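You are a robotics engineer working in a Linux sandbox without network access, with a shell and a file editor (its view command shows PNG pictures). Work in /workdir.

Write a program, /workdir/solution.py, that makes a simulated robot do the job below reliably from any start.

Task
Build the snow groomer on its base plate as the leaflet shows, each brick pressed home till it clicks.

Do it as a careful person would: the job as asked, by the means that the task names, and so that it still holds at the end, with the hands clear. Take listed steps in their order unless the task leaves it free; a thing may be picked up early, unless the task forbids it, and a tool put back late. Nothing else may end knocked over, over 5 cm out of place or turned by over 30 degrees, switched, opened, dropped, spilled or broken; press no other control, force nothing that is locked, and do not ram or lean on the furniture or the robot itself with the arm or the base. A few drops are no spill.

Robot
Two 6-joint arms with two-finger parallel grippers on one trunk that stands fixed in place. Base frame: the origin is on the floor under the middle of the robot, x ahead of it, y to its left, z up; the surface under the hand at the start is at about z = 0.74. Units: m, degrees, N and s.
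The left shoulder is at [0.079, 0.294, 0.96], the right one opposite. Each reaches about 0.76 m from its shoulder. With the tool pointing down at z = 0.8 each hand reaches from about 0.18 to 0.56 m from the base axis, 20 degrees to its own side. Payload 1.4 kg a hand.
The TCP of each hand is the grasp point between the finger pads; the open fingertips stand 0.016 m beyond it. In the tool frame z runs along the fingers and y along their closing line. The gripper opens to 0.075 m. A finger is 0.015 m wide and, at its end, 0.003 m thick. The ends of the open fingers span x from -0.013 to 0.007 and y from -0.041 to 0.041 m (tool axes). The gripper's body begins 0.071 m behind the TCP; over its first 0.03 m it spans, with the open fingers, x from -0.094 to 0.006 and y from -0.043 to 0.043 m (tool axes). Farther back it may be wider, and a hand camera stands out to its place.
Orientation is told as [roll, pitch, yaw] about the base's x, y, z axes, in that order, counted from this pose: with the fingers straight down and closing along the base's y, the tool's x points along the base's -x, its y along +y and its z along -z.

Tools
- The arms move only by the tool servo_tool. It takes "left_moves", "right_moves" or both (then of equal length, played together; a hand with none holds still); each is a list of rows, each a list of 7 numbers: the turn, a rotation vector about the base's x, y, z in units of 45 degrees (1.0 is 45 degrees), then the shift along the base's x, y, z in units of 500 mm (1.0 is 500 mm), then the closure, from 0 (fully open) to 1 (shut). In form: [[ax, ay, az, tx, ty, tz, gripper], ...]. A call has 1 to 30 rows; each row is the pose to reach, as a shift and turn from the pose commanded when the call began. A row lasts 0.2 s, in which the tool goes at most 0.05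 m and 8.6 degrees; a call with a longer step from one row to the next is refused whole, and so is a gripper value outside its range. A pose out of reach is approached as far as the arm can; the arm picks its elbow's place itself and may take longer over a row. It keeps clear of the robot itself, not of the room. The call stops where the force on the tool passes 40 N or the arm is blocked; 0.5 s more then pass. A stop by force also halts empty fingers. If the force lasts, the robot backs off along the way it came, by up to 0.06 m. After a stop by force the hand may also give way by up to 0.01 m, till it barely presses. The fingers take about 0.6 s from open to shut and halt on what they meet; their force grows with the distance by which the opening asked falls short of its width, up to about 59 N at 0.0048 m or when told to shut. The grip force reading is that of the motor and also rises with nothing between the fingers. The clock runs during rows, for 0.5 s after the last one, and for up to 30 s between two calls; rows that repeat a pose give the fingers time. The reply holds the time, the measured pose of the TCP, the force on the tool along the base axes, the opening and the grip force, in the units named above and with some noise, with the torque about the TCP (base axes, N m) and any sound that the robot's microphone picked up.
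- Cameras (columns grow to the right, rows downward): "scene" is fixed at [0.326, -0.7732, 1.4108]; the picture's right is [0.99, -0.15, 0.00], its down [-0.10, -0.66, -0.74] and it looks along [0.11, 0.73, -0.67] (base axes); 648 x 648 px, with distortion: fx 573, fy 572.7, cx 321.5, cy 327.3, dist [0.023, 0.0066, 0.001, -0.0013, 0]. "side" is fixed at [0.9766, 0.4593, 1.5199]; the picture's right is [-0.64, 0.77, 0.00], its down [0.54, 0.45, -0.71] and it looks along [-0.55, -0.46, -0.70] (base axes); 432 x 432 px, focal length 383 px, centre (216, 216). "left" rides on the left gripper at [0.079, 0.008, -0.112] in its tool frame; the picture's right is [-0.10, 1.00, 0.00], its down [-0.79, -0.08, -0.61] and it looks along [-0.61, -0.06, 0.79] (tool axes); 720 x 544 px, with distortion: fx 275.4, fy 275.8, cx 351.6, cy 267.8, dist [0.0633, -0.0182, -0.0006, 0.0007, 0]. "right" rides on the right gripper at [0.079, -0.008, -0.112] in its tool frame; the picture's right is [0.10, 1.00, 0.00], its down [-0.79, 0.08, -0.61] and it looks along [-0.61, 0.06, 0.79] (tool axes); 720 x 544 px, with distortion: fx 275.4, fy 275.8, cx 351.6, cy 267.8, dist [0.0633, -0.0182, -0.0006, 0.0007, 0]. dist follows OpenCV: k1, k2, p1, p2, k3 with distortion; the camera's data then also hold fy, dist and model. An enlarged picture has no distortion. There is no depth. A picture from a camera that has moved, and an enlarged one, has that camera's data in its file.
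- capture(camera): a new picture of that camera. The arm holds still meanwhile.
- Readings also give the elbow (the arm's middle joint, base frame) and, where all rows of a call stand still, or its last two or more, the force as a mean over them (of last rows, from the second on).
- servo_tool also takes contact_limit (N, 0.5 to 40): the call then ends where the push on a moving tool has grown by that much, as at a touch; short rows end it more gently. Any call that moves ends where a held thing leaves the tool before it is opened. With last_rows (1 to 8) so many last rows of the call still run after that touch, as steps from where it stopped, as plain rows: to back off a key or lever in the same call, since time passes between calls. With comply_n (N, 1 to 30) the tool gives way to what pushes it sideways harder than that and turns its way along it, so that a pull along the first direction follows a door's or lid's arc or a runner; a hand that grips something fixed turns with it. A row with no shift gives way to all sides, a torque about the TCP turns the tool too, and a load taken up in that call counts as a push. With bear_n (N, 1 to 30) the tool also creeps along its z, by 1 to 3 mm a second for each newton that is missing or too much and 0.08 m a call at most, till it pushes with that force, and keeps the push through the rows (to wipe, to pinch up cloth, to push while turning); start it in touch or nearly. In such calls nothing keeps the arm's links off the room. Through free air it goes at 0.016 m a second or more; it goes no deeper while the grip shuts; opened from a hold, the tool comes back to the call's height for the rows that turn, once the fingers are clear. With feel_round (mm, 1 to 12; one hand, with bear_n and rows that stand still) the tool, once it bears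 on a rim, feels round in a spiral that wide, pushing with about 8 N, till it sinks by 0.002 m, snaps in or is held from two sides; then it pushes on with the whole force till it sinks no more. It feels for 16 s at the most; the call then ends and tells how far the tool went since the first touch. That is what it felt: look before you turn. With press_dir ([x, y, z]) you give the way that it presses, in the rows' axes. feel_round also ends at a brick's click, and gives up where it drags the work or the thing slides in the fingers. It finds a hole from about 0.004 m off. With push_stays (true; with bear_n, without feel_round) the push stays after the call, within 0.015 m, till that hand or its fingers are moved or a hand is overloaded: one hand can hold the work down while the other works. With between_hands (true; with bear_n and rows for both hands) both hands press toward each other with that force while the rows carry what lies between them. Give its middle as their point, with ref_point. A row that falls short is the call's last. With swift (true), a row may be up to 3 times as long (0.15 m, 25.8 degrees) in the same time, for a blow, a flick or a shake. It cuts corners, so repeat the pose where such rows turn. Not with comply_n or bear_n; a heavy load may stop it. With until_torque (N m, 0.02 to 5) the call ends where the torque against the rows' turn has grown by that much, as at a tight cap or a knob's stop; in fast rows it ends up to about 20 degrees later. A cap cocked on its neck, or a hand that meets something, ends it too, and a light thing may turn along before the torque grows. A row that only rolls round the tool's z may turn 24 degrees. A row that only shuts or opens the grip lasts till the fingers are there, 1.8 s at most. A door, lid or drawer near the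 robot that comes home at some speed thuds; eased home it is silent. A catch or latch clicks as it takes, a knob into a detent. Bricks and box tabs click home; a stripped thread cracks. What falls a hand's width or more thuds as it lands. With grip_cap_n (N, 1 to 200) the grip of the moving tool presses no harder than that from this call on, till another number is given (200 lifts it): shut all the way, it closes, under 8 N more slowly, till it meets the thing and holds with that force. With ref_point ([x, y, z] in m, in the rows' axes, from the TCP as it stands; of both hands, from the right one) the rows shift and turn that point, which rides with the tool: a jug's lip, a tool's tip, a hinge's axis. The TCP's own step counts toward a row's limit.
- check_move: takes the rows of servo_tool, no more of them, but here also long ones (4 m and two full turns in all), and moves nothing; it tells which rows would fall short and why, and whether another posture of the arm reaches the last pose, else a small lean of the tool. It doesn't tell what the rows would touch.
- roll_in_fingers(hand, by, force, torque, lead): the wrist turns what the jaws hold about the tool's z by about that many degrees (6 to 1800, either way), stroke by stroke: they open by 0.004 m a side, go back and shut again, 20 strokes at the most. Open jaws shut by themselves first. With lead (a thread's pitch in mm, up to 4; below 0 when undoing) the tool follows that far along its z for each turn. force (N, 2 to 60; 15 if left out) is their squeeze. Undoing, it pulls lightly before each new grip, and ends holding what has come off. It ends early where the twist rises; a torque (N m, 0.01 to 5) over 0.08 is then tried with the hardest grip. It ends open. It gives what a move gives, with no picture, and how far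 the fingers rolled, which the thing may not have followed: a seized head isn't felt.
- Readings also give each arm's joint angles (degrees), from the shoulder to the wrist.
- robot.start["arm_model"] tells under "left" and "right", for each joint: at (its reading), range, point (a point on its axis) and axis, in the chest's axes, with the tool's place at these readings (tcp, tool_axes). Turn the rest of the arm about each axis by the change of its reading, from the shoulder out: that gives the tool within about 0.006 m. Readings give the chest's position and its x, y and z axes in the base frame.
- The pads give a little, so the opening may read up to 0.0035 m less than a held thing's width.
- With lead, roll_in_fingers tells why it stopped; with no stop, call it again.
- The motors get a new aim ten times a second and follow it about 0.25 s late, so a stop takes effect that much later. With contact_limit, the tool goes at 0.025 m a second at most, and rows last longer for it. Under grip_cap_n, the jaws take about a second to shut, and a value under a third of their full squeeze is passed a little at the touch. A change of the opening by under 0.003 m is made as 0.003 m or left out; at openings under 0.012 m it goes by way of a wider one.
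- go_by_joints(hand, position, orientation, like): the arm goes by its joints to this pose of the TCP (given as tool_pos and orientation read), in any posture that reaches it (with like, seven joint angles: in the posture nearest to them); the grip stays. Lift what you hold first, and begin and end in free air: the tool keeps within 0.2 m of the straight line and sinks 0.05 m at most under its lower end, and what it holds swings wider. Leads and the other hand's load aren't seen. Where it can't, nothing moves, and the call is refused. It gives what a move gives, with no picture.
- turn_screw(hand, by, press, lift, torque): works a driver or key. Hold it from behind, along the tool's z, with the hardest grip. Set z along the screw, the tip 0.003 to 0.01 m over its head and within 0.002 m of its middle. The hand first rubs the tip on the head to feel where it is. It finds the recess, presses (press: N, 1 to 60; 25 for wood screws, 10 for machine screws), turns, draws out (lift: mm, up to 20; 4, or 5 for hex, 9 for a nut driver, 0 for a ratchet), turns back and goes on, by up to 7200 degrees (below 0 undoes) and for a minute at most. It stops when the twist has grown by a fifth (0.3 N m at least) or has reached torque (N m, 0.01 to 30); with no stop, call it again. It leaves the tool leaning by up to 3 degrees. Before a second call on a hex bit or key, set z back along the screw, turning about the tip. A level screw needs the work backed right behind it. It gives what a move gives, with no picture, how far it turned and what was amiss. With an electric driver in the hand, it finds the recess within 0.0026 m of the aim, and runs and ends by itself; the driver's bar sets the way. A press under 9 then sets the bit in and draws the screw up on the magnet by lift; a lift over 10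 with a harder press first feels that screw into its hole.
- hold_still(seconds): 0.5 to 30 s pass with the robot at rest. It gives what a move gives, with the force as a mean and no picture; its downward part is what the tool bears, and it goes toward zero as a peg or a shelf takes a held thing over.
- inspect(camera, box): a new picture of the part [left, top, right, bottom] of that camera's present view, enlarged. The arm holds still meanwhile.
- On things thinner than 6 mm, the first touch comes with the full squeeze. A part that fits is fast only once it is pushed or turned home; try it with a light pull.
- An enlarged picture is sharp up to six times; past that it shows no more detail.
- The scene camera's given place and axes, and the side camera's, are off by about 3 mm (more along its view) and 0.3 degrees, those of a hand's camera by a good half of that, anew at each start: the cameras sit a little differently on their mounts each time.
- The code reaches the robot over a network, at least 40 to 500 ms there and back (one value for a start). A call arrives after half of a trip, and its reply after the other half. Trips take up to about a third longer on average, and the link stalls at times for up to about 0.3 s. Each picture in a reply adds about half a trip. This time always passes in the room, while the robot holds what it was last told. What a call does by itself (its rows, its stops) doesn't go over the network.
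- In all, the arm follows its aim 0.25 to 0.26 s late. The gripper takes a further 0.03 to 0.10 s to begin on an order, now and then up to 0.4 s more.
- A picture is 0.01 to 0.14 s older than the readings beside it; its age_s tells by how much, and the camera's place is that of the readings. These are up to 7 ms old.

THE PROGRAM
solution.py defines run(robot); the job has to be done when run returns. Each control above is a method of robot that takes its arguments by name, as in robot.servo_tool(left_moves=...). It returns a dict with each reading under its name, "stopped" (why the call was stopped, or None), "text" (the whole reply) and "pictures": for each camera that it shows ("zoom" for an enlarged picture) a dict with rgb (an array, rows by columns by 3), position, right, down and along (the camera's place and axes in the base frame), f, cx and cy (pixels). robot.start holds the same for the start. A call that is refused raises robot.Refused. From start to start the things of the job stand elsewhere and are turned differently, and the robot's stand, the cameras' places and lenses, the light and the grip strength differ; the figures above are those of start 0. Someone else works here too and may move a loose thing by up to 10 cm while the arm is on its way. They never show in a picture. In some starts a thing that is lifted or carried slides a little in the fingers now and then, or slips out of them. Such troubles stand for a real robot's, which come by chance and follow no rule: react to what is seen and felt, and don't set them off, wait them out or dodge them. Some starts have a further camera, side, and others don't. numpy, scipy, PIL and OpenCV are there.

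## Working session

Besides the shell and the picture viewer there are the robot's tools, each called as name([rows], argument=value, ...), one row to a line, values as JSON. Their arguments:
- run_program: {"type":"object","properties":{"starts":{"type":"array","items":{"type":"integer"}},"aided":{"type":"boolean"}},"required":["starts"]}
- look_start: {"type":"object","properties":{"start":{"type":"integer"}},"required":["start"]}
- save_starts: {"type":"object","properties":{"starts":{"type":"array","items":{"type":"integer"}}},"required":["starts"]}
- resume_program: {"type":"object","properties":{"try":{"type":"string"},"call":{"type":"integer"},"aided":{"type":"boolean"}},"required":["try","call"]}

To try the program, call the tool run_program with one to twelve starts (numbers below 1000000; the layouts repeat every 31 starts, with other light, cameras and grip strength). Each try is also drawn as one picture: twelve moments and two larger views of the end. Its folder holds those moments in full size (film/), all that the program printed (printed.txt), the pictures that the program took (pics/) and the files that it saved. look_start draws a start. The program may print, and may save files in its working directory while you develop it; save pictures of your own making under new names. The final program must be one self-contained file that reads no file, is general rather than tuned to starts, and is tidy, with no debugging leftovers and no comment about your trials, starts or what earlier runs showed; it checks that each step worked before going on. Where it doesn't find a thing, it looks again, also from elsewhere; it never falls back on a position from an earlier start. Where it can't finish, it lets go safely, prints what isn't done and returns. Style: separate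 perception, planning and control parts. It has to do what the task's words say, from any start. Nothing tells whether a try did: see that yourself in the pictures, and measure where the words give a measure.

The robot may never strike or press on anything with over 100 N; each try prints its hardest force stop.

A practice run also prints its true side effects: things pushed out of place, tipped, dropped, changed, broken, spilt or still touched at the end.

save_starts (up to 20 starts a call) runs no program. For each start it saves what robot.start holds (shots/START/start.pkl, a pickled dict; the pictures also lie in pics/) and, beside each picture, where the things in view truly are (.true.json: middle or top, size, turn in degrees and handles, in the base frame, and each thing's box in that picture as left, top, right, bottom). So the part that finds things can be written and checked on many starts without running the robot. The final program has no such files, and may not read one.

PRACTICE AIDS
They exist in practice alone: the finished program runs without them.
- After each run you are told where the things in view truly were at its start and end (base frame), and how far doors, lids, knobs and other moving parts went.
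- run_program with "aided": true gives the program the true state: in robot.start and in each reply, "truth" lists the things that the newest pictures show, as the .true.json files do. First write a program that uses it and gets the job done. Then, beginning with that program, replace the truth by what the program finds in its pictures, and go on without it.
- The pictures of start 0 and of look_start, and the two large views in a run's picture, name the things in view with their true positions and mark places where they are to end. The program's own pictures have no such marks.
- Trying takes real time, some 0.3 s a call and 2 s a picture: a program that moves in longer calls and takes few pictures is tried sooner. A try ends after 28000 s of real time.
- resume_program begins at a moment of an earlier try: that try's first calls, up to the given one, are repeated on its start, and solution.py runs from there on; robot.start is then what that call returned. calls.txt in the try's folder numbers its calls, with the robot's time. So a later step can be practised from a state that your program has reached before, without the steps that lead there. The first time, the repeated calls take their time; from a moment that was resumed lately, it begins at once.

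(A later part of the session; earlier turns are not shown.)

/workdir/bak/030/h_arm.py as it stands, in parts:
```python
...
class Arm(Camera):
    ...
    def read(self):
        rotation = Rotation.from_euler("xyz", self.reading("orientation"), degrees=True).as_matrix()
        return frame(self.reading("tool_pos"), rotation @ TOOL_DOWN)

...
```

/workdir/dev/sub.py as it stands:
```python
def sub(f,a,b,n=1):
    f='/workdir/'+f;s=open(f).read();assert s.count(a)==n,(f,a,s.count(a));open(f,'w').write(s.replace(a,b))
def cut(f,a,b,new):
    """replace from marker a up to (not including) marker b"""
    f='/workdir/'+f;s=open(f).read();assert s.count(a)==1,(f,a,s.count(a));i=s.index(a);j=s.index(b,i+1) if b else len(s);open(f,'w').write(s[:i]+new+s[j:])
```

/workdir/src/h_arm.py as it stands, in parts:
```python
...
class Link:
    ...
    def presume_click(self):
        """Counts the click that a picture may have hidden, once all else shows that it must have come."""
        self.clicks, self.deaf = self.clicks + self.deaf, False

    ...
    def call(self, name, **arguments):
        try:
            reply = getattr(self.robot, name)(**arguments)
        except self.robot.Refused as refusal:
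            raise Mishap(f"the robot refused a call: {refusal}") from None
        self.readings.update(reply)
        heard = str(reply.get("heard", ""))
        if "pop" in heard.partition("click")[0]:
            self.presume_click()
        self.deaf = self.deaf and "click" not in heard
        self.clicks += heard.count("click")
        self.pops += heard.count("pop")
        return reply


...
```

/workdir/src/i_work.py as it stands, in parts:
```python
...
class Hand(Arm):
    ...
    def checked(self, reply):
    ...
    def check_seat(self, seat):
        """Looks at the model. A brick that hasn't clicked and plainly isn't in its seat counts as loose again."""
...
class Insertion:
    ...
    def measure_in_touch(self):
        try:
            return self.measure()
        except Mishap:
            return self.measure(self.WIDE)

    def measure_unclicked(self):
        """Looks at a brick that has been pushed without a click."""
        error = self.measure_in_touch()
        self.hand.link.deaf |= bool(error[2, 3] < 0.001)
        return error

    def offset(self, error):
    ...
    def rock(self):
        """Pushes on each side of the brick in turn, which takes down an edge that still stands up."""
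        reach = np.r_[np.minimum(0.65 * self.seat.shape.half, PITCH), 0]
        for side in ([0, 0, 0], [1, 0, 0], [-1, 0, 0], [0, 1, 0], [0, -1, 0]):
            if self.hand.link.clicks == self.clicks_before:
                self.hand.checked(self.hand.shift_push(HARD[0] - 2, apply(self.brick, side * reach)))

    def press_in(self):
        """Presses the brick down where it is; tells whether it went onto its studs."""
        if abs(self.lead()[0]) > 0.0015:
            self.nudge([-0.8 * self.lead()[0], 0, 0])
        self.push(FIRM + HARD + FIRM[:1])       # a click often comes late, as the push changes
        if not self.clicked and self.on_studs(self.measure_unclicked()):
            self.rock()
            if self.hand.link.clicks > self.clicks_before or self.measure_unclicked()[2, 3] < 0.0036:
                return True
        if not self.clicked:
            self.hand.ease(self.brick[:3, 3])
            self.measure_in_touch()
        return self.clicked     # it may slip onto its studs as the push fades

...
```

```bash
cd /workdir && cat src/j_job.py
```

```text
# ======================================================================================
# The job
# ======================================================================================

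class Job:
    PATIENCE = 16       # mishaps before it gives up

    def __init__(self, robot):
        link = Link(robot)
        self.world = World()
        self.hands = [Hand(link, name, self.world) for name in ("right", "left")]
        self.fixed = [Camera(link, name) for name in ("scene", "side") if name in robot.start["pictures"]]
        self.planner = Planner([hand.model for hand in self.hands], self.world)
        self.active = self.hands[0]
        self.given_up = 0       # clicks that are missing in spite of pressing
        self.pops_seen = 0      # pops that have been seen to
        self.steps = collections.Counter()      # by the number of bricks that were built when they were taken

    def use(self, hand):
        """Gives the table to one hand, or to none."""
        for other in self.hands:
            if other is not hand:
                other.park()
        self.active = hand or self.active
        return hand

    def calibrate(self):
        """Each hand looks at the plate from several postures, which tells where it truly is for given readings."""
        world, sightings = self.world, []

        def sight(hand, pose, wides):
            hand.go(pose, 0.06)
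            wides.append(hand.look())
            found = find_plate(hand, wides[-1], world)
            if found:
                plate, view = found
                sightings.append(Sighting(hand.model, view.q, view.read, inv(view.pose) @ plate))
                world.plate = calibrate(sightings)
                world.table = world.plate[2, 3]
            return found

        views = [camera.lens for camera in self.fixed]
        for hand in self.hands:
            self.use(hand)
            wides, inward = [], -np.sign(hand.model.base[1])
            if not any(sight(hand, stance(hand.model, inward * azimuth, radius, 0.3, 25), wides)
                       for azimuth, radius in ((0, 0.22), (20, 0.3), (35, 0.36), (-15, 0.36))):
                raise Mishap(f"the {hand} finds no base plate")
            for pose in calibration_poses(hand.model, world.plate, 5):
                sight(hand, pose, wides)
            hand.model.tips = find_fingertips(wides, hand.model.mount, hand.opening)
            world.plate = calibrate(sightings)
            hand.model.leeway = np.array([0.03, 0.03, 0.01, 0.02, 0.02, 0.2])
            self.look_round(hand, stance(hand.model, 0, 0.22, 0.32, 22), own_side=True)
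            views += map(hand.placed, wides)
        if scatter(sightings, world.plate) > 0.005:
            raise Mishap("the sightings of the base plate don't agree")
        return views

    def compare_shades(self, views):
        """Glare and shadows mislead in any one view, so black, grey and white are told apart over many."""
        for view in views:
            for brick, shade in shades_in(view, self.world.lookalikes(), self.world.table).items():
                brick.shades.append(shade)
        self.world.name_by_shade()

    def look_round(self, camera, pose=None, own_side=False):
        """Brings the world up to date with what one camera sees."""
        world = self.world
        self.use(None if pose is None else camera)
        if pose is not None:
            camera.go(pose, 0.04)
        wide = camera.look()
        colours = Colours(wide, world.table)
        world.mat.add(wide, colours, world.table)
        if world.plate_lost:
            found = find_plate(camera, wide, world)
            if not found:
                return
            world.plate, world.plate_lost, self.planner.site = world.level(found[0]), False, None
        world.loose[:] = [brick for brick in world.loose if not is_gone(wide, colours, brick.shape, brick.pose)]
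        finds = find_bricks(camera, wide, colours, world, lambda spot: not own_side or spot[1] * camera.model.base[1] > -0.005)
        world.add(finds)

    def take_stock(self):
        """Looks from one place after another till the plate and all bricks that are still needed are found."""
        hands = sorted(self.hands, key=lambda hand: hand is not self.active)
        places = [(hand, stance(hand.model, 0, 0.22, 0.32, 22)) for hand in hands] + [(camera, None) for camera in self.fixed]
        places += [(hand, stance(hand.model, -np.sign(hand.model.base[1]) * azimuth, radius, height, tilt))
                   for radius, height, tilt in ((0.38, 0.24, 35), (0.24, 0.18, 5), (0.48, 0.16, 40))
                   for hand in hands for azimuth in (25, -5, -30)]
        for camera, pose in places:
            self.look_round(camera, pose)
            if not self.world.plate_lost and not self.world.missing():
                return

    def by_nearness(self, point):
        return sorted(self.hands, key=lambda hand: np.linalg.norm(point[:2] - hand.model.base))

    def face(self, hand, point):
        """Takes a hand to where it has a close view of that point."""
        x, y = point[:2] - hand.model.base
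        radius = np.hypot(x, y)
        tilt = np.interp(radius, (0.42, 0.6), (0, 40))
        self.use(hand).set_opening(OPEN)
        hand.go(stance(hand.model, np.degrees(np.arctan2(y, x)), np.clip(radius - 0.05 - 0.00175 * tilt, 0.2, 0.58), 0.11, tilt))

    def seek_dropped(self):
        """Looks for a brick that got away near where it last was, if need be from the other side as well."""
        world = self.world
        brick = world.dropped.pop()
        point = brick.pose[:3, 3]
        for hand in self.by_nearness(point):
            if np.linalg.norm(point[:2] - hand.model.base) > 0.8:
                break
            self.face(hand, point)
            for opening, reach in ((OPEN, 0.04), (OPEN, 0.1), (0, 0.06)):      # a finger may be hiding it
                hand.grip(opening)
                view = hand.look(point + box_points((-reach, -reach, -0.04), (reach, reach, 0)), 200)
                for find in find_strays(view, brick.shape, brick.pose, world):
                    world.place(brick, find.pose)
                    world.loose.append(brick)
                    return

    def hand_for(self, hold):
        return self.use(next(hand for hand in self.hands if hand.model is hold.arm))

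    def carry_out(self, step):
        hand, grasp = self.hand_for(step.hold), step.hold.grasp
        if step.brick is None:
            hand.drag(grasp, step.goal)
        elif not grasp.width:
            hand.rake(step.brick, grasp, step.goal)
        elif step.seat:
            hand.pick(step.brick, grasp)
            Insertion(hand, step.seat, step.goal).run()
        else:
            if step.brick.toppled:
                self.planner.shun(step)     # should it fall back, another way is tried
            hand.pick(step.brick, grasp)
            self.put(hand, step.goal)

    def put(self, hand, goal):
        try:
            hand.put(goal)
        except Mishap:
            if hand.load:
                self.planner.bad_spots = np.r_[self.planner.bad_spots, [goal[:3, 3]]]
            raise

    def set_aside(self, hand):
        load = hand.load
        grasp = replace(load.grasp, pose=inv(load.held), approach=inv(load.held))
        load.brick.pose = shifted(load.brick.pose, (hand.pose - load.brick.pose)[:3, 3] * [1, 1, 0])
        step = self.planner.set_aside(load.brick, Hold(0, hand.model, grasp))
        if not step:
            raise Mishap(f"there is no room for the {load.brick.shape}")
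        self.put(self.use(hand), step.goal)

    def press_home(self):
        """Presses on the newest brick, and on the others if it may be one of them, till no click is missing.

        Clicks that it has given up on are left till the last brick is built."""
        built, link = self.world.built, self.active.link
        link.at_most_home(len(built))
        self.given_up = min(self.given_up, self.active.unclicked)
        allowed = self.given_up if self.world.to_build() else 0
        any_of_them = link.pops > self.pops_seen or allowed < self.given_up
        for seat in built[::-1] if any_of_them else built[-1:]:
            if self.active.unclicked <= allowed:
                break
            for hold in self.planner.tamps(seat)[:5 if seat is built[-1] else 2]:
                if self.active.unclicked > allowed:
                    self.hand_for(hold).tamp(hold.grasp)
            if self.active.unclicked > self.given_up and seat is built[-1]:
                self.active.check_seat(seat)
                link.presume_click()
        self.given_up, self.pops_seen = max(self.active.unclicked, 0), link.pops

    def look_closer(self):
        """Makes sure of where the bricks for the next seat are; from afar they may seem out of reach."""
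        for brick in [b for b in self.world.loose if b.shape is self.world.to_build()[0].shape]:
            hand = self.by_nearness(brick.pose[:3, 3])[0]
            self.face(hand, brick.pose[:3, 3])
            hand.locate_brick(brick, brick.pose, 0.02)

    def recover(self, doubt):
        """Frees the hands and makes sure of where things are."""
        world = self.world
        if world.plate_lost:
            self.take_stock()
        for hand in self.hands:
            if hand.load:
                self.set_aside(hand)
        while world.dropped:
            self.seek_dropped()
        if doubt or any(seat.shape in world.missing() for seat in world.to_build()[:1]):
            self.take_stock()

    def plan(self):
        step = self.planner.next_step()
        if step is None:
            self.look_closer()
            step = self.planner.next_step()
        if step is None:
            self.world.loose[:] = [brick for brick in self.world.loose if not brick.astray]
        return step

    def build(self):
        world, doubt, mishaps, dead_ends = self.world, False, 0, 0
        world.disturbed = True
        while self.steps[len(world.built)] < self.PATIENCE + 8:
            self.steps[len(world.built)] += 1
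            step = None
            try:
                self.recover(doubt)
                doubt = False
                self.press_home()
                if not world.to_build():
                    return
                step = self.plan()
                dead_ends = dead_ends + 1 if step is None else 0
                if step is None:
                    raise Mishap("no way on is seen")
                self.carry_out(step)
            except Mishap as mishap:
                print(mishap)
                doubt, mishaps = not isinstance(mishap, Misjudged), mishaps + 1
                if step:
                    self.planner.shun(step)
                if mishaps > self.PATIENCE or dead_ends > 1:
                    return

    def prepare(self):
        for _ in range(3):
            try:
                views = self.calibrate()
                if self.world.missing():
                    self.take_stock()
                self.compare_shades(views)
                return True
            except Mishap as mishap:
                print(mishap)
        return False

    def finish(self):
        """Frees the hands, takes them away and tells what isn't done."""
        for hand in self.hands:
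            try:
                if hand.load:
                    hand.lower(raised(hand.pose, self.world.table - (hand.pose @ hand.load.held)[2, 3]), 0)
                    hand.put_down()
                hand.park()
            except Mishap as mishap:
                print(mishap)
        for seat in self.world.to_build():
            print(f"not done: the {seat.shape} of step {seat.step}")
        if self.active.unclicked > 0:
            print(f"not done: {self.active.unclicked} of the bricks on the plate didn't click")

    def run(self):
        if self.prepare():
            self.build()
        self.finish()


def run(robot):
    Job(robot).run()
```

```bash
cd /workdir && cat src/g_grasps.py
```

```text
# ======================================================================================
# Planning: how to hold a brick
# ======================================================================================

TILTS = (-30, -20, -10, 0, 10, 20, 30, 35, 40, 45, 50, 55)
PAD = box_points((-0.0075, 0, TIP - 0.03), (0.007, 0, TIP), 0.001)
STUD_PAIR = PITCH + 2 * STUD_RADIUS
RELAY = 3.0     # the cost of setting a brick down and taking it up again


@dataclass(eq=False)
class Grasp:
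    pose: np.ndarray            # the tool in the brick's frame once the fingers are shut
    approach: np.ndarray        # the same before they shut; a brick that is taken askew turns in them
    width: float
    opening: float
    cost: float
    pressing: float             # the further cost of pressing the brick home with it
    touch: bool                 # the fingertips are set down on a face before they shut

    @property
    def bearing(self):
        return tuple(np.round(self.approach[:3, :3], 2).flat)

    @property
    def release(self):
        return min(self.opening, self.width + 0.006)


def finger_pose(tilt, low, top):
    """The tool with its lowest corner at `low` and the part of its pads below `top` centred on the origin."""
    rotation = tool_rotation(0, np.radians(tilt))
    pad = PAD @ rotation.T
    z = low - pad[:, 2].min()
    return frame((-pad[pad[:, 2] + z <= top, 0].mean(), 0, z), rotation)


def make_grasp(heading, place, tilt, low, top, width, spare, cost, pressing, touch, skew=0):
    centre, fingers = upright(0, 0, 0, heading) @ frame((*place, 0)), finger_pose(tilt, low, top)
    opening = min(OPEN, width / np.cos(skew) + 0.02 * abs(np.tan(skew)) + spare)
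    pressing += 0.5 * (tilt / 10) ** 2 + 3 * (abs(tilt) > 20) if abs(tilt) <= 30 else np.inf
    return Grasp(centre @ fingers, centre @ upright(0, 0, 0, skew) @ fingers, width, opening,
                 cost + (tilt / 40) ** 2, pressing, touch)


def far_grasps(shape, heading, length, width, top):
    """Grasps for a brick at the end of the arm's reach: by its near end, or askew."""
    cost, least = 0.5 * (width > 0.05) + (top < shape.height), 0.003 if top > LIP else 0.0015
    tall = top > LIP and (shape.form != "slope" or np.cos(heading) > 0.5)
    for tilt, low in [(45, least), (50, least), (53, least)] + ([(56, 0.009)] if tall else []):
        tips = apply(finger_pose(tilt, low, top), PAD)
        ahead = tips[tips[:, 2] <= top, 0].max()
        end = 0.006 if shape.form == "round" else 0.012 - length / 2
        yield make_grasp(heading, (end - ahead, 0), tilt, low, top, width, 0.02, cost + 1.2, np.inf, False)
        for skew in np.radians([-30, -15, 15, 30]) if width < 0.05 and shape.form != "round" else ():
            along = min(0, end + width / 2 * abs(np.tan(skew)) + 0.003 - ahead)
            yield make_grasp(heading, (along, 0), tilt, low, top, width, 0.014, cost + 2 + 4 * abs(skew), np.inf, False, skew)


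def side_grasps(shape):
    for heading in np.arange(0, 2 * np.pi - 0.01, np.pi / (6 if shape.form == "round" else 2)):
        lengthwise = abs(np.cos(heading)) > 0.5
        length, width = 2 * (shape.half if lengthwise else shape.half[::-1])
        top = LIP if shape.form == "slope" and not lengthwise else shape.height
        if width > OPEN - 0.008:
            continue
        ends = [0] + [side * (length / 2 - 0.012) for side in (-1, 1) if length > 0.05]
        for tilt, low, along, spare in itertools.product(TILTS, (0.004, 0.0085) if top > LIP else (0.0015,), ends, (0.02, 0.01)):
            cost = 0.4 * (spare < 0.015) + 0.5 * (width > 0.05) + 0.2 * (low > 0.005) + 20 * abs(along) + (top < shape.height)
            pressing = np.inf if along or top < shape.height else 0
            yield make_grasp(heading, (along, 0), tilt, low, top, width, spare, cost, pressing, False)
        yield from far_grasps(shape, heading, length, width, top)


def stud_grasps(shape):
    """Grasps across two rows of studs: upright fingers span two studs of each row, tilted ones take one."""
    for heading in np.arange(4) * np.pi / 2:
        studs = np.round(apply(upright(0, 0, 0, -heading), shape.studs)[:, :2], 4)
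        columns, rows = np.unique(studs[:, 0]), np.unique(studs[:, 1])
        for tilt in TILTS:
            stops = columns if abs(tilt) > 10 else (columns[1:] + columns[:-1]) / 2
            for place in itertools.product(stops, (rows[1:] + rows[:-1]) / 2):
                off = np.linalg.norm(place)
                if shape is BASE_PLATE or off < 0.02:
                    yield make_grasp(heading, place, tilt, shape.height, shape.height + STUD_HEIGHT, STUD_PAIR, 0.004,
                                     1.5 + 10 * off + 2 * (len(rows) > 2), 0 if off < 0.001 else np.inf, True)


def pinches(shape):
    """Grasps by the nearest stud alone, which reach farthest of all."""
    for heading, tilt in itertools.product(np.radians(np.arange(0, 360, 15)), (53, 56.5, 59.5)):
        stud = min(apply(upright(0, 0, 0, -heading), shape.studs)[:, :2], key=lambda stud: stud[0])
        yield make_grasp(heading, stud, tilt, shape.height, shape.height + STUD_HEIGHT, 2 * STUD_RADIUS, 0.0045, 8, np.inf, True)


def rakes(shape, way):
    """Ways to set the shut fingertips on a stud of a brick that lies off in that direction, given in its frame.

    The hand reaches farthest when it is rolled on its side. A stud near the brick's edge would let it tip over."""
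    studs = sorted(shape.studs + UP * STUD_HEIGHT, key=lambda stud: stud @ way)
    stud = next((stud for stud in studs if (abs(stud - PITCH * way)[:2] < shape.half).all()), studs[-1])
    for swing, tilt, roll in itertools.product((-20, -10, 0, 10, 20), (54, 57, 60, 63), (-90, -70, 70, 90)):
        rotation = tool_rotation(np.arctan2(way[1], way[0]) + np.radians(swing), np.radians(tilt)) @ turn(UP * np.radians(roll))
        pose = frame(stud - fingertip(frame(rotation=rotation)), rotation)
        yield Grasp(pose, pose, 0, 0, 4 * RELAY + (tilt / 40) ** 2, np.inf, True)


def fingertip(tool):
    """The middle of the lowest part of the shut fingers."""
    tips = apply(tool, PAD)
    return tips[tips[:, 2] < tips[:, 2].min() + 0.002].mean(0)


def clears_table(pose, grasp):
    """Whether the hand stays over the table on which a brick with this pose rests at z = 0."""
    tool = pose @ grasp.approach
    return apply(tool, HAND)[:, 2].min() > 0.008 and apply(tool, hand_points(grasp.width, grasp.opening))[:, 2].min() > 0.001


def closing_lines(brick):
    """The level lines along which fingers can close on a toppled brick, as (way, middle, width) in its frame."""
    shape, up = brick.shape, brick.pose[2, :3]
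    x, y, z = turn(UP * np.arctan2(up[1], up[0]) * (shape.form == "round")).T
    tall = shape.height + STUD_HEIGHT
    lines = [(x, UP * (0.7 * LIP if shape.form == "slope" else shape.height / 2), 2 * shape.half[0]),
             (y, UP * shape.height / 2, 2 * shape.half[1]), (z, shape.studs.mean(0) * [1, 1, 0] + UP * tall / 2, tall)]
    return [(way, middle, width) for way, middle, width in lines if abs(way @ up) < 0.35 and width < OPEN - 0.008]


def toppled_grasps(brick, way, middle, width):
    """The grasps along one closing line of a toppled brick; the fingertips go as far as its middle or beyond."""
    rest, grasps = brick.rest, []
    across = rest[:3, :3] @ way
    for side, tilt, beyond, spare in itertools.product((-1, 1), (-40, -35, -27, -15, 0, 15, 30, 45, 50, 53, 60),
                                                       (0.004, 0.001, -0.002), (0.018, 0.009)):
        rotation = tool_rotation(np.arctan2(across[1], across[0]) + side * np.pi / 2, np.radians(tilt))
        pose = inv(rest) @ frame(apply(rest, middle) + rotation[:, 2] * (beyond - TIP), rotation)
        cost = 0.4 * (spare < 0.015) + 200 * (0.004 - beyond) + (tilt / 40) ** 2 + abs(way[2])
        grasps.append(Grasp(pose, pose, width, min(width + spare, OPEN), cost, np.inf, False))
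    return [grasp for grasp in grasps if clears_table(rest, grasp)]


def turnings(brick, way, only_way):
    """The rests, each with a cost, from which a brick that is turned round a closing line falls upright or stays on a side.

    A brick that is too long to be taken by its ends has to be stood on one first."""
    for angle in np.radians([40, 55, 70, 80, 90, 100, 110]):
        for rest in (brick.shape.settled(brick.pose[:3, :3] @ turn(way * side * angle)) for side in (-1, 1)):
            corners, weight = apply(rest, brick.shape.corners), apply(rest, 1.25 * brick.shape.corners.mean(0))
            overhang = (weight - corners[corners[:, 2].argmin()])[:2] @ unit(rest[:2, 2])
            further = only_way and abs(way[2]) > 0.5 or tilt_of(brick.pose) > 2.0
            if tilt_of(rest) < 0.1 or tilt_of(rest) < 1.4 and overhang < -0.0015:
                yield rest, 4 * tilt_of(rest)
            elif further and 1.5 < tilt_of(rest) < 1.8 and brick.shape.height > THIN:
                yield rest, 2 * RELAY + 4 * abs(tilt_of(rest) - np.pi / 2) + 100 * weight[2]


@functools.lru_cache(None)
def grasps_of(shape):
    found = [] if shape is BASE_PLATE else [*side_grasps(shape), *pinches(shape)]
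    found += stud_grasps(shape) if shape in (BASE_PLATE, RED_2X6, RED_PLATE) else ()
    return [grasp for grasp in found if clears_table(np.eye(4), grasp)]


@functools.lru_cache(None)
def pokes_at(seat, paired):
    """Ways to press on a built brick, in the plate's frame: with a fingertip on each of two studs, or both on one.

    Fingertips as far apart as the studs can't wedge between them, nor those as far apart as a stud's rims in its bore."""
    studs, top = seat.shape.studs[:, :2], seat.shape.height + STUD_HEIGHT
    if paired:
        ends = [(a, b) for a, b in itertools.permutations(studs, 2) if np.linalg.norm(a - b) < 1.1 * PITCH]
    else:
        ends = [(stud + way, stud - way) for stud in studs for way in outward(np.arange(8) * np.pi / 4)[:, :2]]
    pokes, opening = [], (PITCH if paired else STUD_RADIUS + STUD_BORE - 0.001) - FINGER[0, 3]
    for a, b in ends:
        spot = seat.pose @ upright(*(a + b) / 2, 0, np.arctan2(*(b - a)[::-1]) + np.pi / 2)
        for tilt in (-10, 0, 10, 20, 30) if paired else (-10, 0, 10):
            pose = spot @ finger_pose(tilt, top, top + 0.002)
            pokes.append(Grasp(pose, pose, opening, opening, (tilt / 20) ** 2, 0, True))
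    return pokes


def reach_margin(arm, poses):
    """How far these poses, and those a little over them, are from the ends of the arm's reach."""
    return np.minimum(arm.margin(poses), arm.margin(raised(poses, 0.04)))


def reach_cost(arm, poses):
    margin = reach_margin(arm, poses)
    return np.where(margin > 3.5, (np.maximum(18 - margin, 0) / 8) ** 2, np.inf)


def spare_room(blocks, pose, grasp, opening):
    """For each thing, how much more room it leaves the hand than that needs; the need grows away from the tips."""
    points = hand_points(grasp.width, opening)
    need = 0.001 + 0.05 * (TIP - points[:, 2:])
    room = blocks.room(apply(raised(pose, 0.0015 * grasp.touch), points)) - need
    return room.min(0).reshape(-1, 2).min(1)


def crowding(spare):
    return float(((0.01 - spare.clip(0, 0.01)) / 0.01).max(initial=0) ** 2) * 2


@functools.lru_cache(None)
def built_before(seat):
    return Blocks(alone(BASE_PLATE) + [(s.shape, s.pose) for s in LEAFLET[:LEAFLET.index(seat)]])


@functools.lru_cache(None)
def seat_grasps(seat):
    """The grasps that can press a brick home at this seat, as (grasp, the brick's place on the plate, cost)."""
    found = []
    for grasp in grasps_of(seat.shape):
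        for place in seat.pose @ seat.shape.turns if np.isfinite(grasp.pressing) else ():
            spare = spare_room(built_before(seat), place @ grasp.pose, grasp, grasp.release).min()
            if spare > 0:
                found.append((grasp, place, grasp.pressing + 0.7 * (1 - min(spare / 0.002, 1))))
    return found


def one_per_bearing(options, bearing, cost):
    """The cheapest of the options for each bearing, cheapest first."""
    best = {}
    for option in sorted(options, key=cost):
        best.setdefault(bearing(option), option)
    return list(best.values())


# ======================================================================================
# Planning: what to do next
# ======================================================================================

@dataclass(eq=False)
class Hold:
    """A way to take a thing; the bricks in `blockers` have to be moved first."""
    cost: float
    arm: ArmModel
    grasp: Grasp
    blockers: list = field(default_factory=list)


@dataclass
class Step:
    """Take the brick to the goal: a pose on the table or, with a seat, on the plate. With no brick, drag the plate."""
    cost: float
    hold: Hold
    brick: Brick
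    goal: np.ndarray
    seat: Seat = None


def cheapest(steps):
    return min(filter(None, steps), key=lambda step: step.cost, default=None)


def plate_path(start, goal, count):
    """Poses from the start to one goal or to each of a stack of them."""
    goal = np.asarray(goal)[..., None, :, :]
    share = np.linspace(0, 1, count)
    yaw = yaw_of(start) + share * wrap(np.arctan2(goal[..., 1, 0], goal[..., 0, 0]) - yaw_of(start))
    return level_poses(start[:3, 3] + share[:, None] * (goal - start)[..., :3, 3], yaw)


def level_poses(positions, yaws):
    positions, yaws = np.broadcast_arrays(positions, np.asarray(yaws)[..., None])
    poses = np.zeros(positions.shape[:-1] + (4, 4))
    poses[..., 0, 0] = poses[..., 1, 1] = np.cos(yaws[..., 0])
    poses[..., 1, 0], poses[..., 0, 1] = np.sin(yaws[..., 0]), -np.sin(yaws[..., 0])
    poses[..., :3, 3], poses[..., 2, 2], poses[..., 3, 3] = positions, 1, 1
    return poses


class Planner:
    """Chooses the next step: bring the plate within reach, clear a brick away, bring one nearer or build it in."""

    YAWS = np.radians(np.arange(0, 360, 15))

    def __init__(self, arms, world):
        self.arms, self.world = arms, world
        self.site = None        # where the plate is to be dragged
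        self.arrived = False    # it has been there
        self.shunned = {}       # further costs of bearings that failed, by (arm, shape, bearing)
        self.bad_spots = NO_POINTS    # where a brick couldn't be set down

    def shun(self, step):
        key = (step.hold.arm, step.brick and step.brick.shape, step.hold.grasp.bearing)
        self.shunned[key] = self.shunned.get(key, 0) + 1.0

    def next_step(self):
        """The next step, or None if there is no way on."""
        step = None
        if self.site is not None and (self.at_site() or not self.arrived):
            step = self.step_for_site()
        if step is None:
            self.site, self.arrived = self.choose_site(), False
            step = None if self.site is None else self.step_for_site()
        return step

    def at_site(self):
        return (gap(self.site, self.world.plate) < (0.015, 0.15)).all()

    def step_for_site(self):
        world = self.world
< truncated lines 308-316 >
...ked(cheapest(steps))

    def spots(self, step):
        axes = [np.arange(low, high, step) for low, high in WORK_AREA.T]
        return np.stack(np.meshgrid(*axes, [self.world.table], indexing="ij"), -1).reshape(-1, 3)

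    def distance(self, points):
        """From the nearest arm's base."""
        return np.min([np.linalg.norm(points[..., :2] - arm.base, axis=-1) for arm in self.arms], axis=0)

    # ---- the plate

    def building_cost(self, plates):
        total = np.zeros(len(plates))
        for seat in self.world.to_build():
            alive, best = np.flatnonzero(np.isfinite(total)), np.full(len(plates), np.inf)
            options = [option for option in seat_grasps(seat) if np.allclose(option[1], seat.pose)]
            for grasp, place, cost in one_per_bearing(options, lambda o: o[0].bearing, lambda o: o[0].cost + o[2]):
                for arm in self.arms:
                    near = alive[(np.linalg.norm(plates[alive, :2, 3] - arm.base, axis=1) < 0.62)
                                 & (best[alive] > grasp.cost + cost)]
                    best[near] = np.minimum(best[near], grasp.cost + cost + reach_cost(arm, plates[near] @ place @ grasp.pose))
            total += best
        return total

    def in_the_way(self, sites):
        """For each site, which loose bricks the plate would come too near on its way there."""
        paths, found = plate_path(self.world.plate, sites, 7), []
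        for brick in self.world.loose:
            points = apply(brick.pose, brick.shape.corners[::1 + 3 * (brick.shape.form == "round")])
            local = (np.r_[points, [points.mean(0)]] - paths[..., None, :3, 3]) @ paths[..., :3, :3]
            apart = np.linalg.norm((abs(local[..., :2]) - BASE_PLATE.half).clip(0), axis=-1).min(-1)
            found.append(apart.min(-1) < np.minimum(0.02, apart[..., 0] - 0.003))
        return np.array(found, bool).reshape(-1, len(sites)).T

    def choose_site(self):
        """The pose of the plate that weighs easy building best against the work of getting it there."""
        plate, spots = self.world.plate, self.spots(0.02)
        spots = spots[(np.linalg.norm(spots - plate[:3, 3], axis=1) < 0.35) & (self.distance(spots) < 0.56)
                      & (self.world.mat.depth(spots) > BASE_PLATE.half[1])]
        sites = level_poses(spots[:, None], self.YAWS).reshape(-1, 4, 4)
        sites = sites[abs(wrap(np.arctan2(sites[:, 1, 0], sites[:, 0, 0]) - yaw_of(plate))) < np.radians(95)]
        depth = self.world.mat.depth(carried(plate_path(plate, sites, 7), footing(BASE_PLATE)[::8])).min(-1)
        sites = np.r_[[plate], sites[(depth[:, -1] > 0.012) & (depth.min(1) >= np.minimum(0.01, depth[:, 0] - 0.004))]]
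        swing = np.linalg.norm((sites - plate)[:, :3, 0], axis=1)
        cost = 10 * np.linalg.norm((sites - plate)[:, :3, 3], axis=1) + swing + 0.6 * RELAY * self.in_the_way(sites).sum(1)
        cost[1:] += RELAY
        ends = [np.eye(4)] + [upright(0, 0, 0, np.pi)] * (not self.world.built)
        costs = np.array([cost + self.building_cost(sites @ end) for end in ends])
        end, index = np.unravel_index(costs.argmin(), costs.shape)
        self.world.plate = plate @ ends[end]
        return sites[index] @ ends[end] if np.isfinite(costs.min()) else None

    def swept(self):
        """Points that the plate will pass over."""
        points = box_points((*-BASE_PLATE.half, 0), (*BASE_PLATE.half, 0), 0.025)
        return carried(plate_path(self.world.plate, self.site, 7), points).reshape(-1, 3)

    def toward_site(self):
        world = self.world
        bricks = list(itertools.compress(world.loose, self.in_the_way(self.site[None])[0]))
        if bricks:
            return self.unblocked(cheapest(map(self.clear, bricks)))
        path, grasps, options = plate_path(world.plate, self.site, 9), grasps_of(BASE_PLATE), []
        for arm in self.arms:
            costs = np.maximum.accumulate(reach_cost(arm, path @ np.array([g.pose for g in grasps])[:, None]), axis=1)
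            for grasp, cost in zip(grasps, costs):
                last = np.isfinite(cost).sum() - 1
                if last > 1:
                    options.append((cost[last] + grasp.cost + 3 * (len(path) - 1 - last)
                                    + self.shunned.get((arm, None, grasp.bearing), 0), arm, grasp, last))
        built, loose = Blocks(world.model()[1:]), Blocks(world.bricks())
        for cost, arm, grasp, last in sorted(options, key=lambda option: option[0]):
            if spare_room(built, grasp.pose, grasp, grasp.opening).min(initial=1) > 0.003 and all(
                    spare_room(loose, pose @ grasp.pose, grasp, grasp.opening).min(initial=1) > 0.003 for pose in path[:last + 1]):
                return Step(cost, Hold(cost, arm, grasp), None, path[last])

    # ---- the bricks

    def obstacles(self, brick):
        """Blocks for all other things, and a function that turns the room among them into a cost and blockers."""
        blocks, others = Blocks(self.world.things(brick)), [b for b in self.world.loose if b is not brick]
        fixed = len(self.world.model())

        def judge(pose, grasp, opening, among=slice(None)):
            spare = spare_room(blocks, pose, grasp, opening)
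            blockers = list(itertools.compress(others, spare[fixed:] < 0.001))
            if spare[:fixed][among].min(initial=1) < 0:
                return np.inf, []
            return crowding(np.r_[spare[:fixed][among], spare[fixed:]]) + 1.5 * RELAY * len(blockers), blockers

        return blocks, judge

    def holds(self, brick, grasps):
        judge, found = self.obstacles(brick)[1], []
        poses = brick.pose @ np.array([grasp.approach for grasp in grasps])
        for arm in self.arms:
            for grasp, pose, cost in zip(grasps, poses, reach_cost(arm, poses)):
                if np.isfinite(cost):
                    more, blockers = judge(pose, grasp, grasp.opening)
                    cost += more + grasp.cost + self.shunned.get((arm, brick.shape, grasp.bearing), 0)
                    found += [Hold(cost, arm, grasp, blockers)] * bool(np.isfinite(cost))
        return found

    def seatings(self, seat):
        """The ways to press a brick home with the plate at its site: (cost, place) by (arm, grasp)."""
        options, found = seat_grasps(seat), {}
        poses = self.site @ np.array([place @ grasp.pose for grasp, place, _ in options])
        for arm in self.arms:
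            for (grasp, place, cost), more in zip(options, reach_cost(arm, poses)):
                if cost + more < found.get((arm, grasp), [np.inf])[0]:
                    found[arm, grasp] = cost + more, place
        return found

    def fetch(self, brick, seat):
        """The brick's next step on its way to the seat."""
        holds, seatings, steps = self.holds(brick, grasps_of(brick.shape)), self.seatings(seat), []
        judge = self.obstacles(brick)[1]
        for hold in holds:
            if (hold.arm, hold.grasp) in seatings:
                cost, place = seatings[hold.arm, hold.grasp]
                more, blockers = judge(self.site @ place @ hold.grasp.pose, hold.grasp, hold.grasp.release, slice(0))
                both = Hold(hold.cost, hold.arm, hold.grasp, hold.blockers + blockers)
                steps.append(Step(hold.cost + cost + more, both, brick, place, seat))
        if min([step.cost for step in steps], default=np.inf) > RELAY:
            steps.append(self.relay(brick, holds, seatings, NO_POINTS, brick.rest, 1.0))
        return cheapest(steps) if holds else self.rake(brick)

    def rake(self, brick):
        """A step that draws a brick that no grasp reaches toward the nearer arm."""
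        way = unit(np.r_[min((brick.pose[:2, 3] - arm.base for arm in self.arms), key=np.linalg.norm), 0])
        grasps = [grasp for grasp in rakes(brick.shape, way @ brick.pose[:3, :3]) if clears_table(np.eye(4), grasp)]
        judge, goal, steps = self.obstacles(brick)[1], shifted(brick.pose, -0.045 * way), []
        for hold in self.holds(brick, grasps):
            more, blockers = judge(goal @ hold.grasp.pose, hold.grasp, 0)
            if np.isfinite(more):
                steps.append(Step(hold.cost + more, replace(hold, blockers=hold.blockers + blockers), brick, goal))
        return cheapest(steps)

    def later(self, brick):
        """The ways to press the brick home when its turn comes."""
        return self.seatings(next(seat for seat in self.world.to_build() if seat.shape is brick.shape))

    def clear(self, brick, keep_out=NO_POINTS):
        """A step that takes the brick off the plate's way and the given points, to where it is handy later."""
        if brick.toppled:
            return self.right(brick, keep_out)
        return self.relay(brick, self.holds(brick, grasps_of(brick.shape)), self.later(brick), keep_out, brick.rest, 0.3)

    def right(self, brick, keep_out):
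        """A step that turns a toppled brick toward upright, or else lays it where that can be done."""
        lines, later, steps, holds, turners = closing_lines(brick), self.later(brick), [], [], {}
        for line in lines:
            grasps = toppled_grasps(brick, *line)
            along = self.holds(brick, grasps) if grasps else []
            holds += along
            for rest, cost in turnings(brick, line[0], len(lines) == 1):
                able = [grasp for grasp in grasps if clears_table(rest, grasp)]
                turners.update({(arm, grasp): (0, None) for arm in self.arms for grasp in able})
                able = [replace(hold, cost=hold.cost + cost) for hold in along if hold.grasp in able]
                steps.append(self.relay(brick, able, later, keep_out, rest, 0.3))
        step = cheapest(steps)
        if step and not step.hold.blockers:
            return step
        nearer = self.relay(brick, holds, turners, keep_out, brick.rest, 1.0)
        return nearer if nearer and not (step and nearer.hold.blockers) else step

    def unblocked(self, step, keep_out=NO_POINTS, depth=3):
        """The step itself, or one that moves a brick that is in its way."""
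        if not step or not step.hold.blockers:
            return step
        grasp, poses = step.hold.grasp, [step.brick.pose] + ([self.site @ step.goal] if step.seat else [])
        points = np.vstack([apply(pose @ grasp.approach, hand_points(grasp.width, grasp.opening)) for pose in poses])
        keep_out = np.r_[keep_out, points[points[:, 2] < self.world.table + 0.045]]
        steps = [self.clear(brick, keep_out) for brick in step.hold.blockers] if depth else []
        return self.unblocked(cheapest(steps), keep_out, depth - 1)

    def free_spots(self, brick, blocks, keep_out):
        """Spots on the mat with room for the brick, and what their crowding costs."""
        spots = self.spots(0.02)
        spots = spots[(self.world.mat.depth(spots) > brick.shape.radius + 0.012) & (self.distance(spots) < 0.6)]
        taken = np.r_[keep_out, self.bad_spots, self.swept()]
        apart = np.minimum(blocks.beside(spots).min(1),
                           np.linalg.norm(spots[:, None, :2] - taken[:, :2], axis=2).min(1) - 0.015) - brick.shape.radius
        free = apart > 0.012
        return spots[free], 2 * (1 - np.minimum(apart[free] / 0.045, 1)) ** 2

    def relay(self, brick, holds, seatings, keep_out, rest, haste):
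        """The best step that sets the brick down elsewhere in that rest; `haste` weighs how handy it then lies."""
        blocks, judge = self.obstacles(brick)
        spots, crowded = self.free_spots(brick, blocks, keep_out)
        poses = level_poses(spots[:, None], self.YAWS).reshape(-1, 4, 4) @ rest
        finals = one_per_bearing(seatings, lambda key: (key[0], key[1].bearing), lambda key: seatings[key][0] + key[1].cost)
        if not (len(poses) and finals and holds):
            return None
        onward = 2.5 * RELAY + 40 * np.maximum(np.linalg.norm(poses[:, :2, 3] - finals[0][0].base, axis=1) - 0.42, 0)
        after = np.full(len(poses), -1)
        for index, (arm, grasp) in enumerate(finals[:40]):
            least = seatings[arm, grasp][0] + grasp.cost + self.shunned.get((arm, brick.shape, grasp.bearing), 0)
            near = np.flatnonzero((np.linalg.norm(poses[:, :2, 3] - arm.base, axis=1) < 0.62) & (onward > least))
            cost = least + reach_cost(arm, poses[near] @ grasp.pose)
            after[near[cost < onward[near]]] = index
            onward[near] = np.minimum(onward[near], cost)
        base = RELAY + haste * onward + np.repeat(crowded, len(self.YAWS)) + 2 * np.linalg.norm((poses - brick.pose)[:, :2, 3], axis=1)
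        best = None
        for hold in one_per_bearing(holds, lambda h: (h.arm, h.grasp.bearing), lambda h: h.cost)[:30]:
            near = np.flatnonzero((np.linalg.norm(poses[:, :2, 3] - hold.arm.base, axis=1) < 0.62)
                                  & (base + hold.cost < (best.cost if best else np.inf)))
            costs = base[near] + hold.cost + reach_cost(hold.arm, poses[near] @ hold.grasp.pose)
            for cost, index in sorted(zip(costs, near))[:40]:
                if cost >= (best.cost if best else np.inf):
                    break
                more, blockers = judge(poses[index] @ hold.grasp.pose, hold.grasp, hold.grasp.opening)
                if after[index] >= 0:
                    grasp = finals[after[index]][1]
                    more += haste * judge(poses[index] @ grasp.pose, grasp, grasp.opening)[0]
                if not blockers and cost + more < (best.cost if best else np.inf):
                    best = Step(cost + more, hold, brick, poses[index])
        return best

    def set_aside(self, brick, hold):
        """A step that sets down the brick that is in a hand."""
        if self.site is None:
            self.site = self.choose_site()
        return None if self.site is None else self.relay(brick, [hold], self.later(brick), NO_POINTS, brick.rest, 0.3)

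    def pokes(self, seat, paired):
        blocks, plate = Blocks(self.world.things(seat)), self.world.plate
        free = [poke for poke in pokes_at(seat, paired) if spare_room(blocks, plate @ poke.pose, poke, poke.opening).min() > 0]
        holds = [Hold(poke.cost + reach_cost(arm, plate @ poke.pose), arm, poke) for poke in free for arm in self.arms]
        return [hold for hold in holds if np.isfinite(hold.cost)]

    def tamps(self, seat):
        """The best ways to press on a built brick near its middle and toward each of its sides."""
        holds, found = self.pokes(seat, True) or self.pokes(seat, False), []
        for spot in apply(seat.pose, np.c_[[[0, 0], [1, 0], [-1, 0], [0, 1], [0, -1]] * seat.shape.half, [0] * 5]):
            best = min(holds, default=None,
                       key=lambda hold: hold.cost + 300 * np.linalg.norm(apply(hold.grasp.pose, [0, 0, TIP])[:2] - spot[:2]))
            if best and all(gap(best.grasp.pose, hold.grasp.pose)[0] > 0.006 for hold in found):
                found.append(best)
        return found
```

```bash
cd /workdir && python3 - <<'EOF'
exec(open('/workdir/dev/sub.py').read())
sub('src/h_arm.py','''        if "pop" in heard.partition("click")[0]:
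            self.presume_click()
''','')
sub('src/i_work.py','''        error = self.measure_in_touch()
        self.hand.link.deaf |= bool(error[2, 3] < 0.001)
        return error
''','''        error = self.measure_in_touch()
        self.hand.link.deaf |= bool(self.silent and error[2, 3] < 0.001)
        return error
''')
sub('src/i_work.py','''    @property
    def brick(self):
        return self.hand.pose @ self.load.held
''','''    @property
    def silent(self):
        """Whether no click has come at all; one may have, and another brick have popped."""
        return self.hand.link.clicks == self.clicks_before

    @property
    def brick(self):
        return self.hand.pose @ self.load.held
''')
sub('src/i_work.py','''            if self.hand.link.clicks == self.clicks_before:
                self.hand.checked(self.hand.shift_push''','''            if self.silent:
                self.hand.checked(self.hand.shift_push''')
sub('src/i_work.py','''            if self.hand.link.clicks > self.clicks_before or self.measure_unclicked()[2, 3] < 0.0036:''','''            if not self.silent or self.measure_unclicked()[2, 3] < 0.0036:''')
sub('src/j_job.py','''                self.active.check_seat(seat)
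                link.presume_click()
''','''                self.active.check_seat(seat)
        if self.active.unclicked > self.given_up:
            link.presume_click()
''')
EOF
grep -n "deaf\|presume\|silent" src/*.py dev/trace.py; cat dev/build.sh; cat dev/trace.py
```

```text
src/h_arm.py:21:        self.deaf = False               # whether the awaited click may have come during a picture, which tells no sound
src/h_arm.py:27:    def presume_click(self):
src/h_arm.py:29:        self.clicks, self.deaf = self.clicks + self.deaf, False
src/h_arm.py:42:        self.deaf = self.deaf and "click" not in heard
src/i_work.py:319:        hand.link.deaf = False
src/i_work.py:326:    def silent(self):
src/i_work.py:368:        self.hand.link.deaf |= bool(self.silent and error[2, 3] < 0.001)
src/i_work.py:497:            if self.silent:
src/i_work.py:507:            if not self.silent or self.measure_unclicked()[2, 3] < 0.0036:
src/j_job.py:180:            link.presume_click()
dev/trace.py:83:wrap_method(Link, 'presume_click', before=lambda self: self.deaf and say('   PRESUMED'))
#!/bin/bash
# usage: build.sh [extra files...]   (src + extras -> solution.py)
cd /workdir; cat src/*.py "$@" > solution.py; python3 -m py_compile solution.py


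# ---- dev-only tracing (appended to the solution in practice builds)
import pickle, time, traceback, resource
TRACE = open('trace.txt', 'w') if __name__ != 'offline' else None
LOG = []
def say(*a):
    print('[%d]' % (len(LOG) - 1), *a, file=TRACE, flush=True)
def fmt(T, n=1): return ' '.join('%.*f' % (n, x) for x in np.r_[T[:3, 3] * 1e3, np.degrees(rotvec(T))])
def tilt_name(g): return '%d/%d%s%s' % (round(np.degrees(np.arcsin(np.clip(-g.pose[2, 0], -1, 1)))), round(g.width * 1e3), 't' * g.touch, 'k' * (not np.allclose(g.pose, g.approach)))
def wrap_method(cls, name, before=None, after=None):
    old = getattr(cls, name) if cls else globals()[name]
    def new(*a, **k):
        if before: before(*a, **k)
        r = old(*a, **k)
        if after: after(r, *a, **k)
        return r
    if cls: setattr(cls, name, new)
    else: globals()[name] = new
def _strip(r): return {k: ({c: {x: y for x, y in p.items() if x != 'rgb'} for c, p in v.items()} if k == 'pictures' else v) for k, v in r.items()}
def _logged(r, self, name, **a):
    LOG.append((name, a, _strip(r)))
    if len(LOG) % 100 == 0: pickle.dump(LOG, open('log.pkl', 'wb'))
    extra = [x[:110] for x in r['text'].split('\n') if not x.startswith(('left_', 'right_', 'chest', 'time_s', 'right joints', 'left joints', 'taken', 'stops so far', 'stopped in')) and 'has an f, cx' not in x]
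    if extra or r['stopped']: say('      ~', {k: v for k, v in a.items() if 'moves' not in k and k != 'press_dir'}, (r['stopped'] or '').split('hand): ')[-1].split('; the comm')[0].replace('the force on the tool changed by as much as was asked', 'contact'), *extra)
wrap_method(Link, '__init__', after=lambda r, self, robot: LOG.append(('start', {}, _strip(robot.start))))
wrap_method(Link, 'call', after=_logged)
wrap_method(Job, 'carry_out', before=lambda self, s: say('STEP', 'drag' if s.brick is None else ('BUILD ' if s.seat else 'relay ') + s.brick.shape.name, [h.name for h in self.hands if h.model is s.hold.arm][0], tilt_name(s.hold.grasp), 'cost %.1f' % s.cost, 'from', np.round((s.brick.pose if s.brick else self.world.plate)[:2, 3], 3), 'to', np.round(s.goal[:2, 3], 3), 't=%.0f' % self.hands[0].link.readings['time_s']))
wrap_method(None, 'fit_near', after=lambda r, view, shape, pose, span, others: say('   near %.2f' % r[1], fmt(inv(pose) @ r[0])))
wrap_method(None, 'fit_held', after=lambda r, view, shape, held, sure: say('   held %.2f' % r[1], fmt(inv(held) @ r[0])))
_sc = [0]
wrap_method(None, 'fit_model', after=lambda r, view, parts, poses, others=(), span=.006: (_sc.__setitem__(0, r[1]), (span > .004 or r[1] < .6) and say('   model %.2f' % r[1], fmt(inv(poses[0]) @ r[0]))))
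wrap_method(Insertion, 'measure', after=lambda r, self, span=0: say('   E' + 'w' * (span > .004) + 't' * bool(self.touching), *(self.amiss() * 1e3).round(1), *np.degrees(rotvec(r)).round(1), '| off %.2f' % (1e3 * self.offset(r)), 'sc %.2f %.2f' % (self.load.score, _sc[0]), 'F', *self.hand.force))
wrap_method(Insertion, 'nudge', after=lambda r, self, shift, by=(0,0,0), row_shift=0: self.touching and say('     n', *(np.array(shift) * 1e3).round(1), *(['by', *np.degrees(by).round(1)] if np.any(by) else []), '->', *(self.amiss() * 1e3).round(1), 'lead', *(self.lead() * 1e3).round(1), 'F %.1f' % self.hand.force[2]))
wrap_method(Insertion, 'rub', before=lambda self, aim: say('   rub aim %.1f T%.1f' % (aim * 1e3, self.TOUCH)))
wrap_method(Insertion, 'touch_down', before=lambda self: say('   LAND', *(self.amiss() * 1e3).round(1), 'T%.1f' % self.TOUCH))
wrap_method(Arm, 'shift_push', after=lambda r, self, force, point: say('   press 99', 'F', *self.force, 'T', *self.reading('wrist_torque')))
_rng = np.random.default_rng(int(time.time() * 1e3) % 100000)
wrap_method(Hand, 'let_go_pushing', before=lambda self, opening, point: say('   RELEASE full F', *self.force))
wrap_method(Insertion, 'gauge', before=lambda self: say('   GAUGE'), after=lambda r, self: say('   gauged', *(self.load.amends * 1e3 * np.ones(3)).round(1)))
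wrap_method(Hand, 'ease', after=lambda r, self, point: say('   ease', 'F', *self.force, 'T', *self.reading('wrist_torque')))
wrap_method(Hand, 'straddle', after=lambda r, self, pose, grasp, locate: say('   straddled', *((self.pose - r @ grasp.approach)[:3, 3] * 1e3).round(1), 'F', *self.force))
CASES = []
def _keep(kind, view, **k):
    w = _J[0].world
    CASES.append(dict(kind=kind, i=len(LOG) - 1, pose=view.pose, tool=view.tool, blockers=view.blockers, plate=w.plate, table=w.table, built=[LEAFLET.index(s) for s in w.built], loose=[(b.shape.name, b.pose) for b in w.loose], **k))
_J = []
wrap_method(Job, '__init__', after=lambda r, self, robot: _J.append(self))
wrap_method(Arm, 'press', after=lambda r, self, force, point: say('   press %.0f' % force, 'F', *self.force, 'T', *self.reading('wrist_torque')))
wrap_method(Hand, 'take', after=lambda r, self, pose, grasp, locate: say('   shut %.1f' % (self.opening * 1e3), fmt(inv(grasp.pose) @ inv(r))))
wrap_method(Hand, 'tamp', before=lambda self, poke: say('TAMP', self.name, (poke.pose[:3, 3] * 1e3).round(), tilt_name(poke)), after=lambda r, self, poke: say('   short', self.unclicked))
wrap_method(None, 'elsewhere', after=lambda r, view, shape, pose, others: say('   seat', shape, r is not None and fmt(inv(pose) @ r)))
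wrap_method(None, 'scatter', after=lambda r, *a: say('   scatter %.1f' % (r * 1e3)))
wrap_method(None, 'find_strays', after=lambda r, view, shape, last, world: say('STRAY', shape, [('%.2f' % x.score, fmt(inv(last) @ x.pose), world.bears(shape, x.pose)) for x in r[:4]]))
wrap_method(Job, 'finish', after=lambda r, self: say('FINISH built', len(self.world.built), 'home', self.active.link.bricks_home, 't=%.0f' % self.active.link.readings['time_s'], 'plate', fmt(self.world.plate)))
wrap_method(Insertion, 'run', after=lambda r, self: say('   DONE short', len(self.world.built) - self.hand.link.bricks_home, 'q', np.degrees(self.hand.q).round()))
wrap_method(World, 'add', after=lambda r, self, finds: say('   found', ', '.join('%s %.2f/%.1f' % (f.shape.name.replace(' brick', ''), f.score, f.shade) for f in finds), '| missing', len(self.missing())))
wrap_method(Job, 'calibrate', after=lambda r, self: [say('CAL', h.name, np.degrees(h.model.values[:9]).round(1).tolist(), (h.model.values[9:] * 1e3).round(1).tolist(), 'tips', h.model.tips is not None, 'table %.4f' % self.world.table) for h in self.hands])
wrap_method(Job, 'compare_shades', after=lambda r, self, views: [say('SHADE', b.shape.colour, b.pose[:2, 3].round(2), '%.2f' % np.median(b.shades), *np.sort(b.shades).round(1)) for b in self.world.lookalikes()])
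wrap_method(Planner, 'right', after=lambda r, self, brick, keep_out: say('RIGHT', brick.shape, 'tilt %.0f' % np.degrees(tilt_of(brick.pose)), r and 'to %.0f, blockers %d' % (np.degrees(tilt_of(r.goal)), len(r.hold.blockers))))
wrap_method(Mishap, '__init__', before=lambda self, *a: say('MISHAP', *a))
wrap_method(None, 'fit_held', after=lambda r, view, shape, held, sure: _keep('held', view, shape=shape.name, held=held, sure=sure, fit=r[0], score=r[1]))
wrap_method(None, 'elsewhere', after=lambda r, view, shape, pose, others: _keep('seat', view, shape=shape.name, at=pose, others=[(s.name, p) for s, p in others], fit=r, mask=np.packbits(view.hand_mask)))
wrap_method(None, 'find_strays', after=lambda r, view, shape, last, world: _keep('stray', view, shape=shape.name, at=last, mask=np.packbits(view.hand_mask)))
class _Abort(BaseException): pass
def _watch(r, self, name, **a):
    if len(LOG) > 1900: raise _Abort
wrap_method(Link, 'call', after=_watch)
_run = run
def run(robot):
    t = time.process_time()
    try:
        _run(robot)
    except _Abort:
        say('ABORTED')
    except Exception:
        say(traceback.format_exc()); raise
    finally:
        say('END cpu %.0f' % (time.process_time() - t), 'MB', resource.getrusage(0).ru_maxrss // 1000)
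        pickle.dump(LOG, open('log.pkl', 'wb'))
        pickle.dump(CASES, open('cases.pkl', 'wb'))
wrap_method(None, 'better_fit', after=lambda r, view, shape, pose, score, shapes, others: say('   BETTER', shape, '%.2f' % score, r and (r.shape, '%.2f' % r.score, fmt(inv(pose) @ r.pose))))
wrap_method(Link, 'presume_click', before=lambda self: self.deaf and say('   PRESUMED'))
wrap_method(Link, 'at_most_home', before=lambda self, count: self.bricks_home > count and say('   CAPPED'))
```

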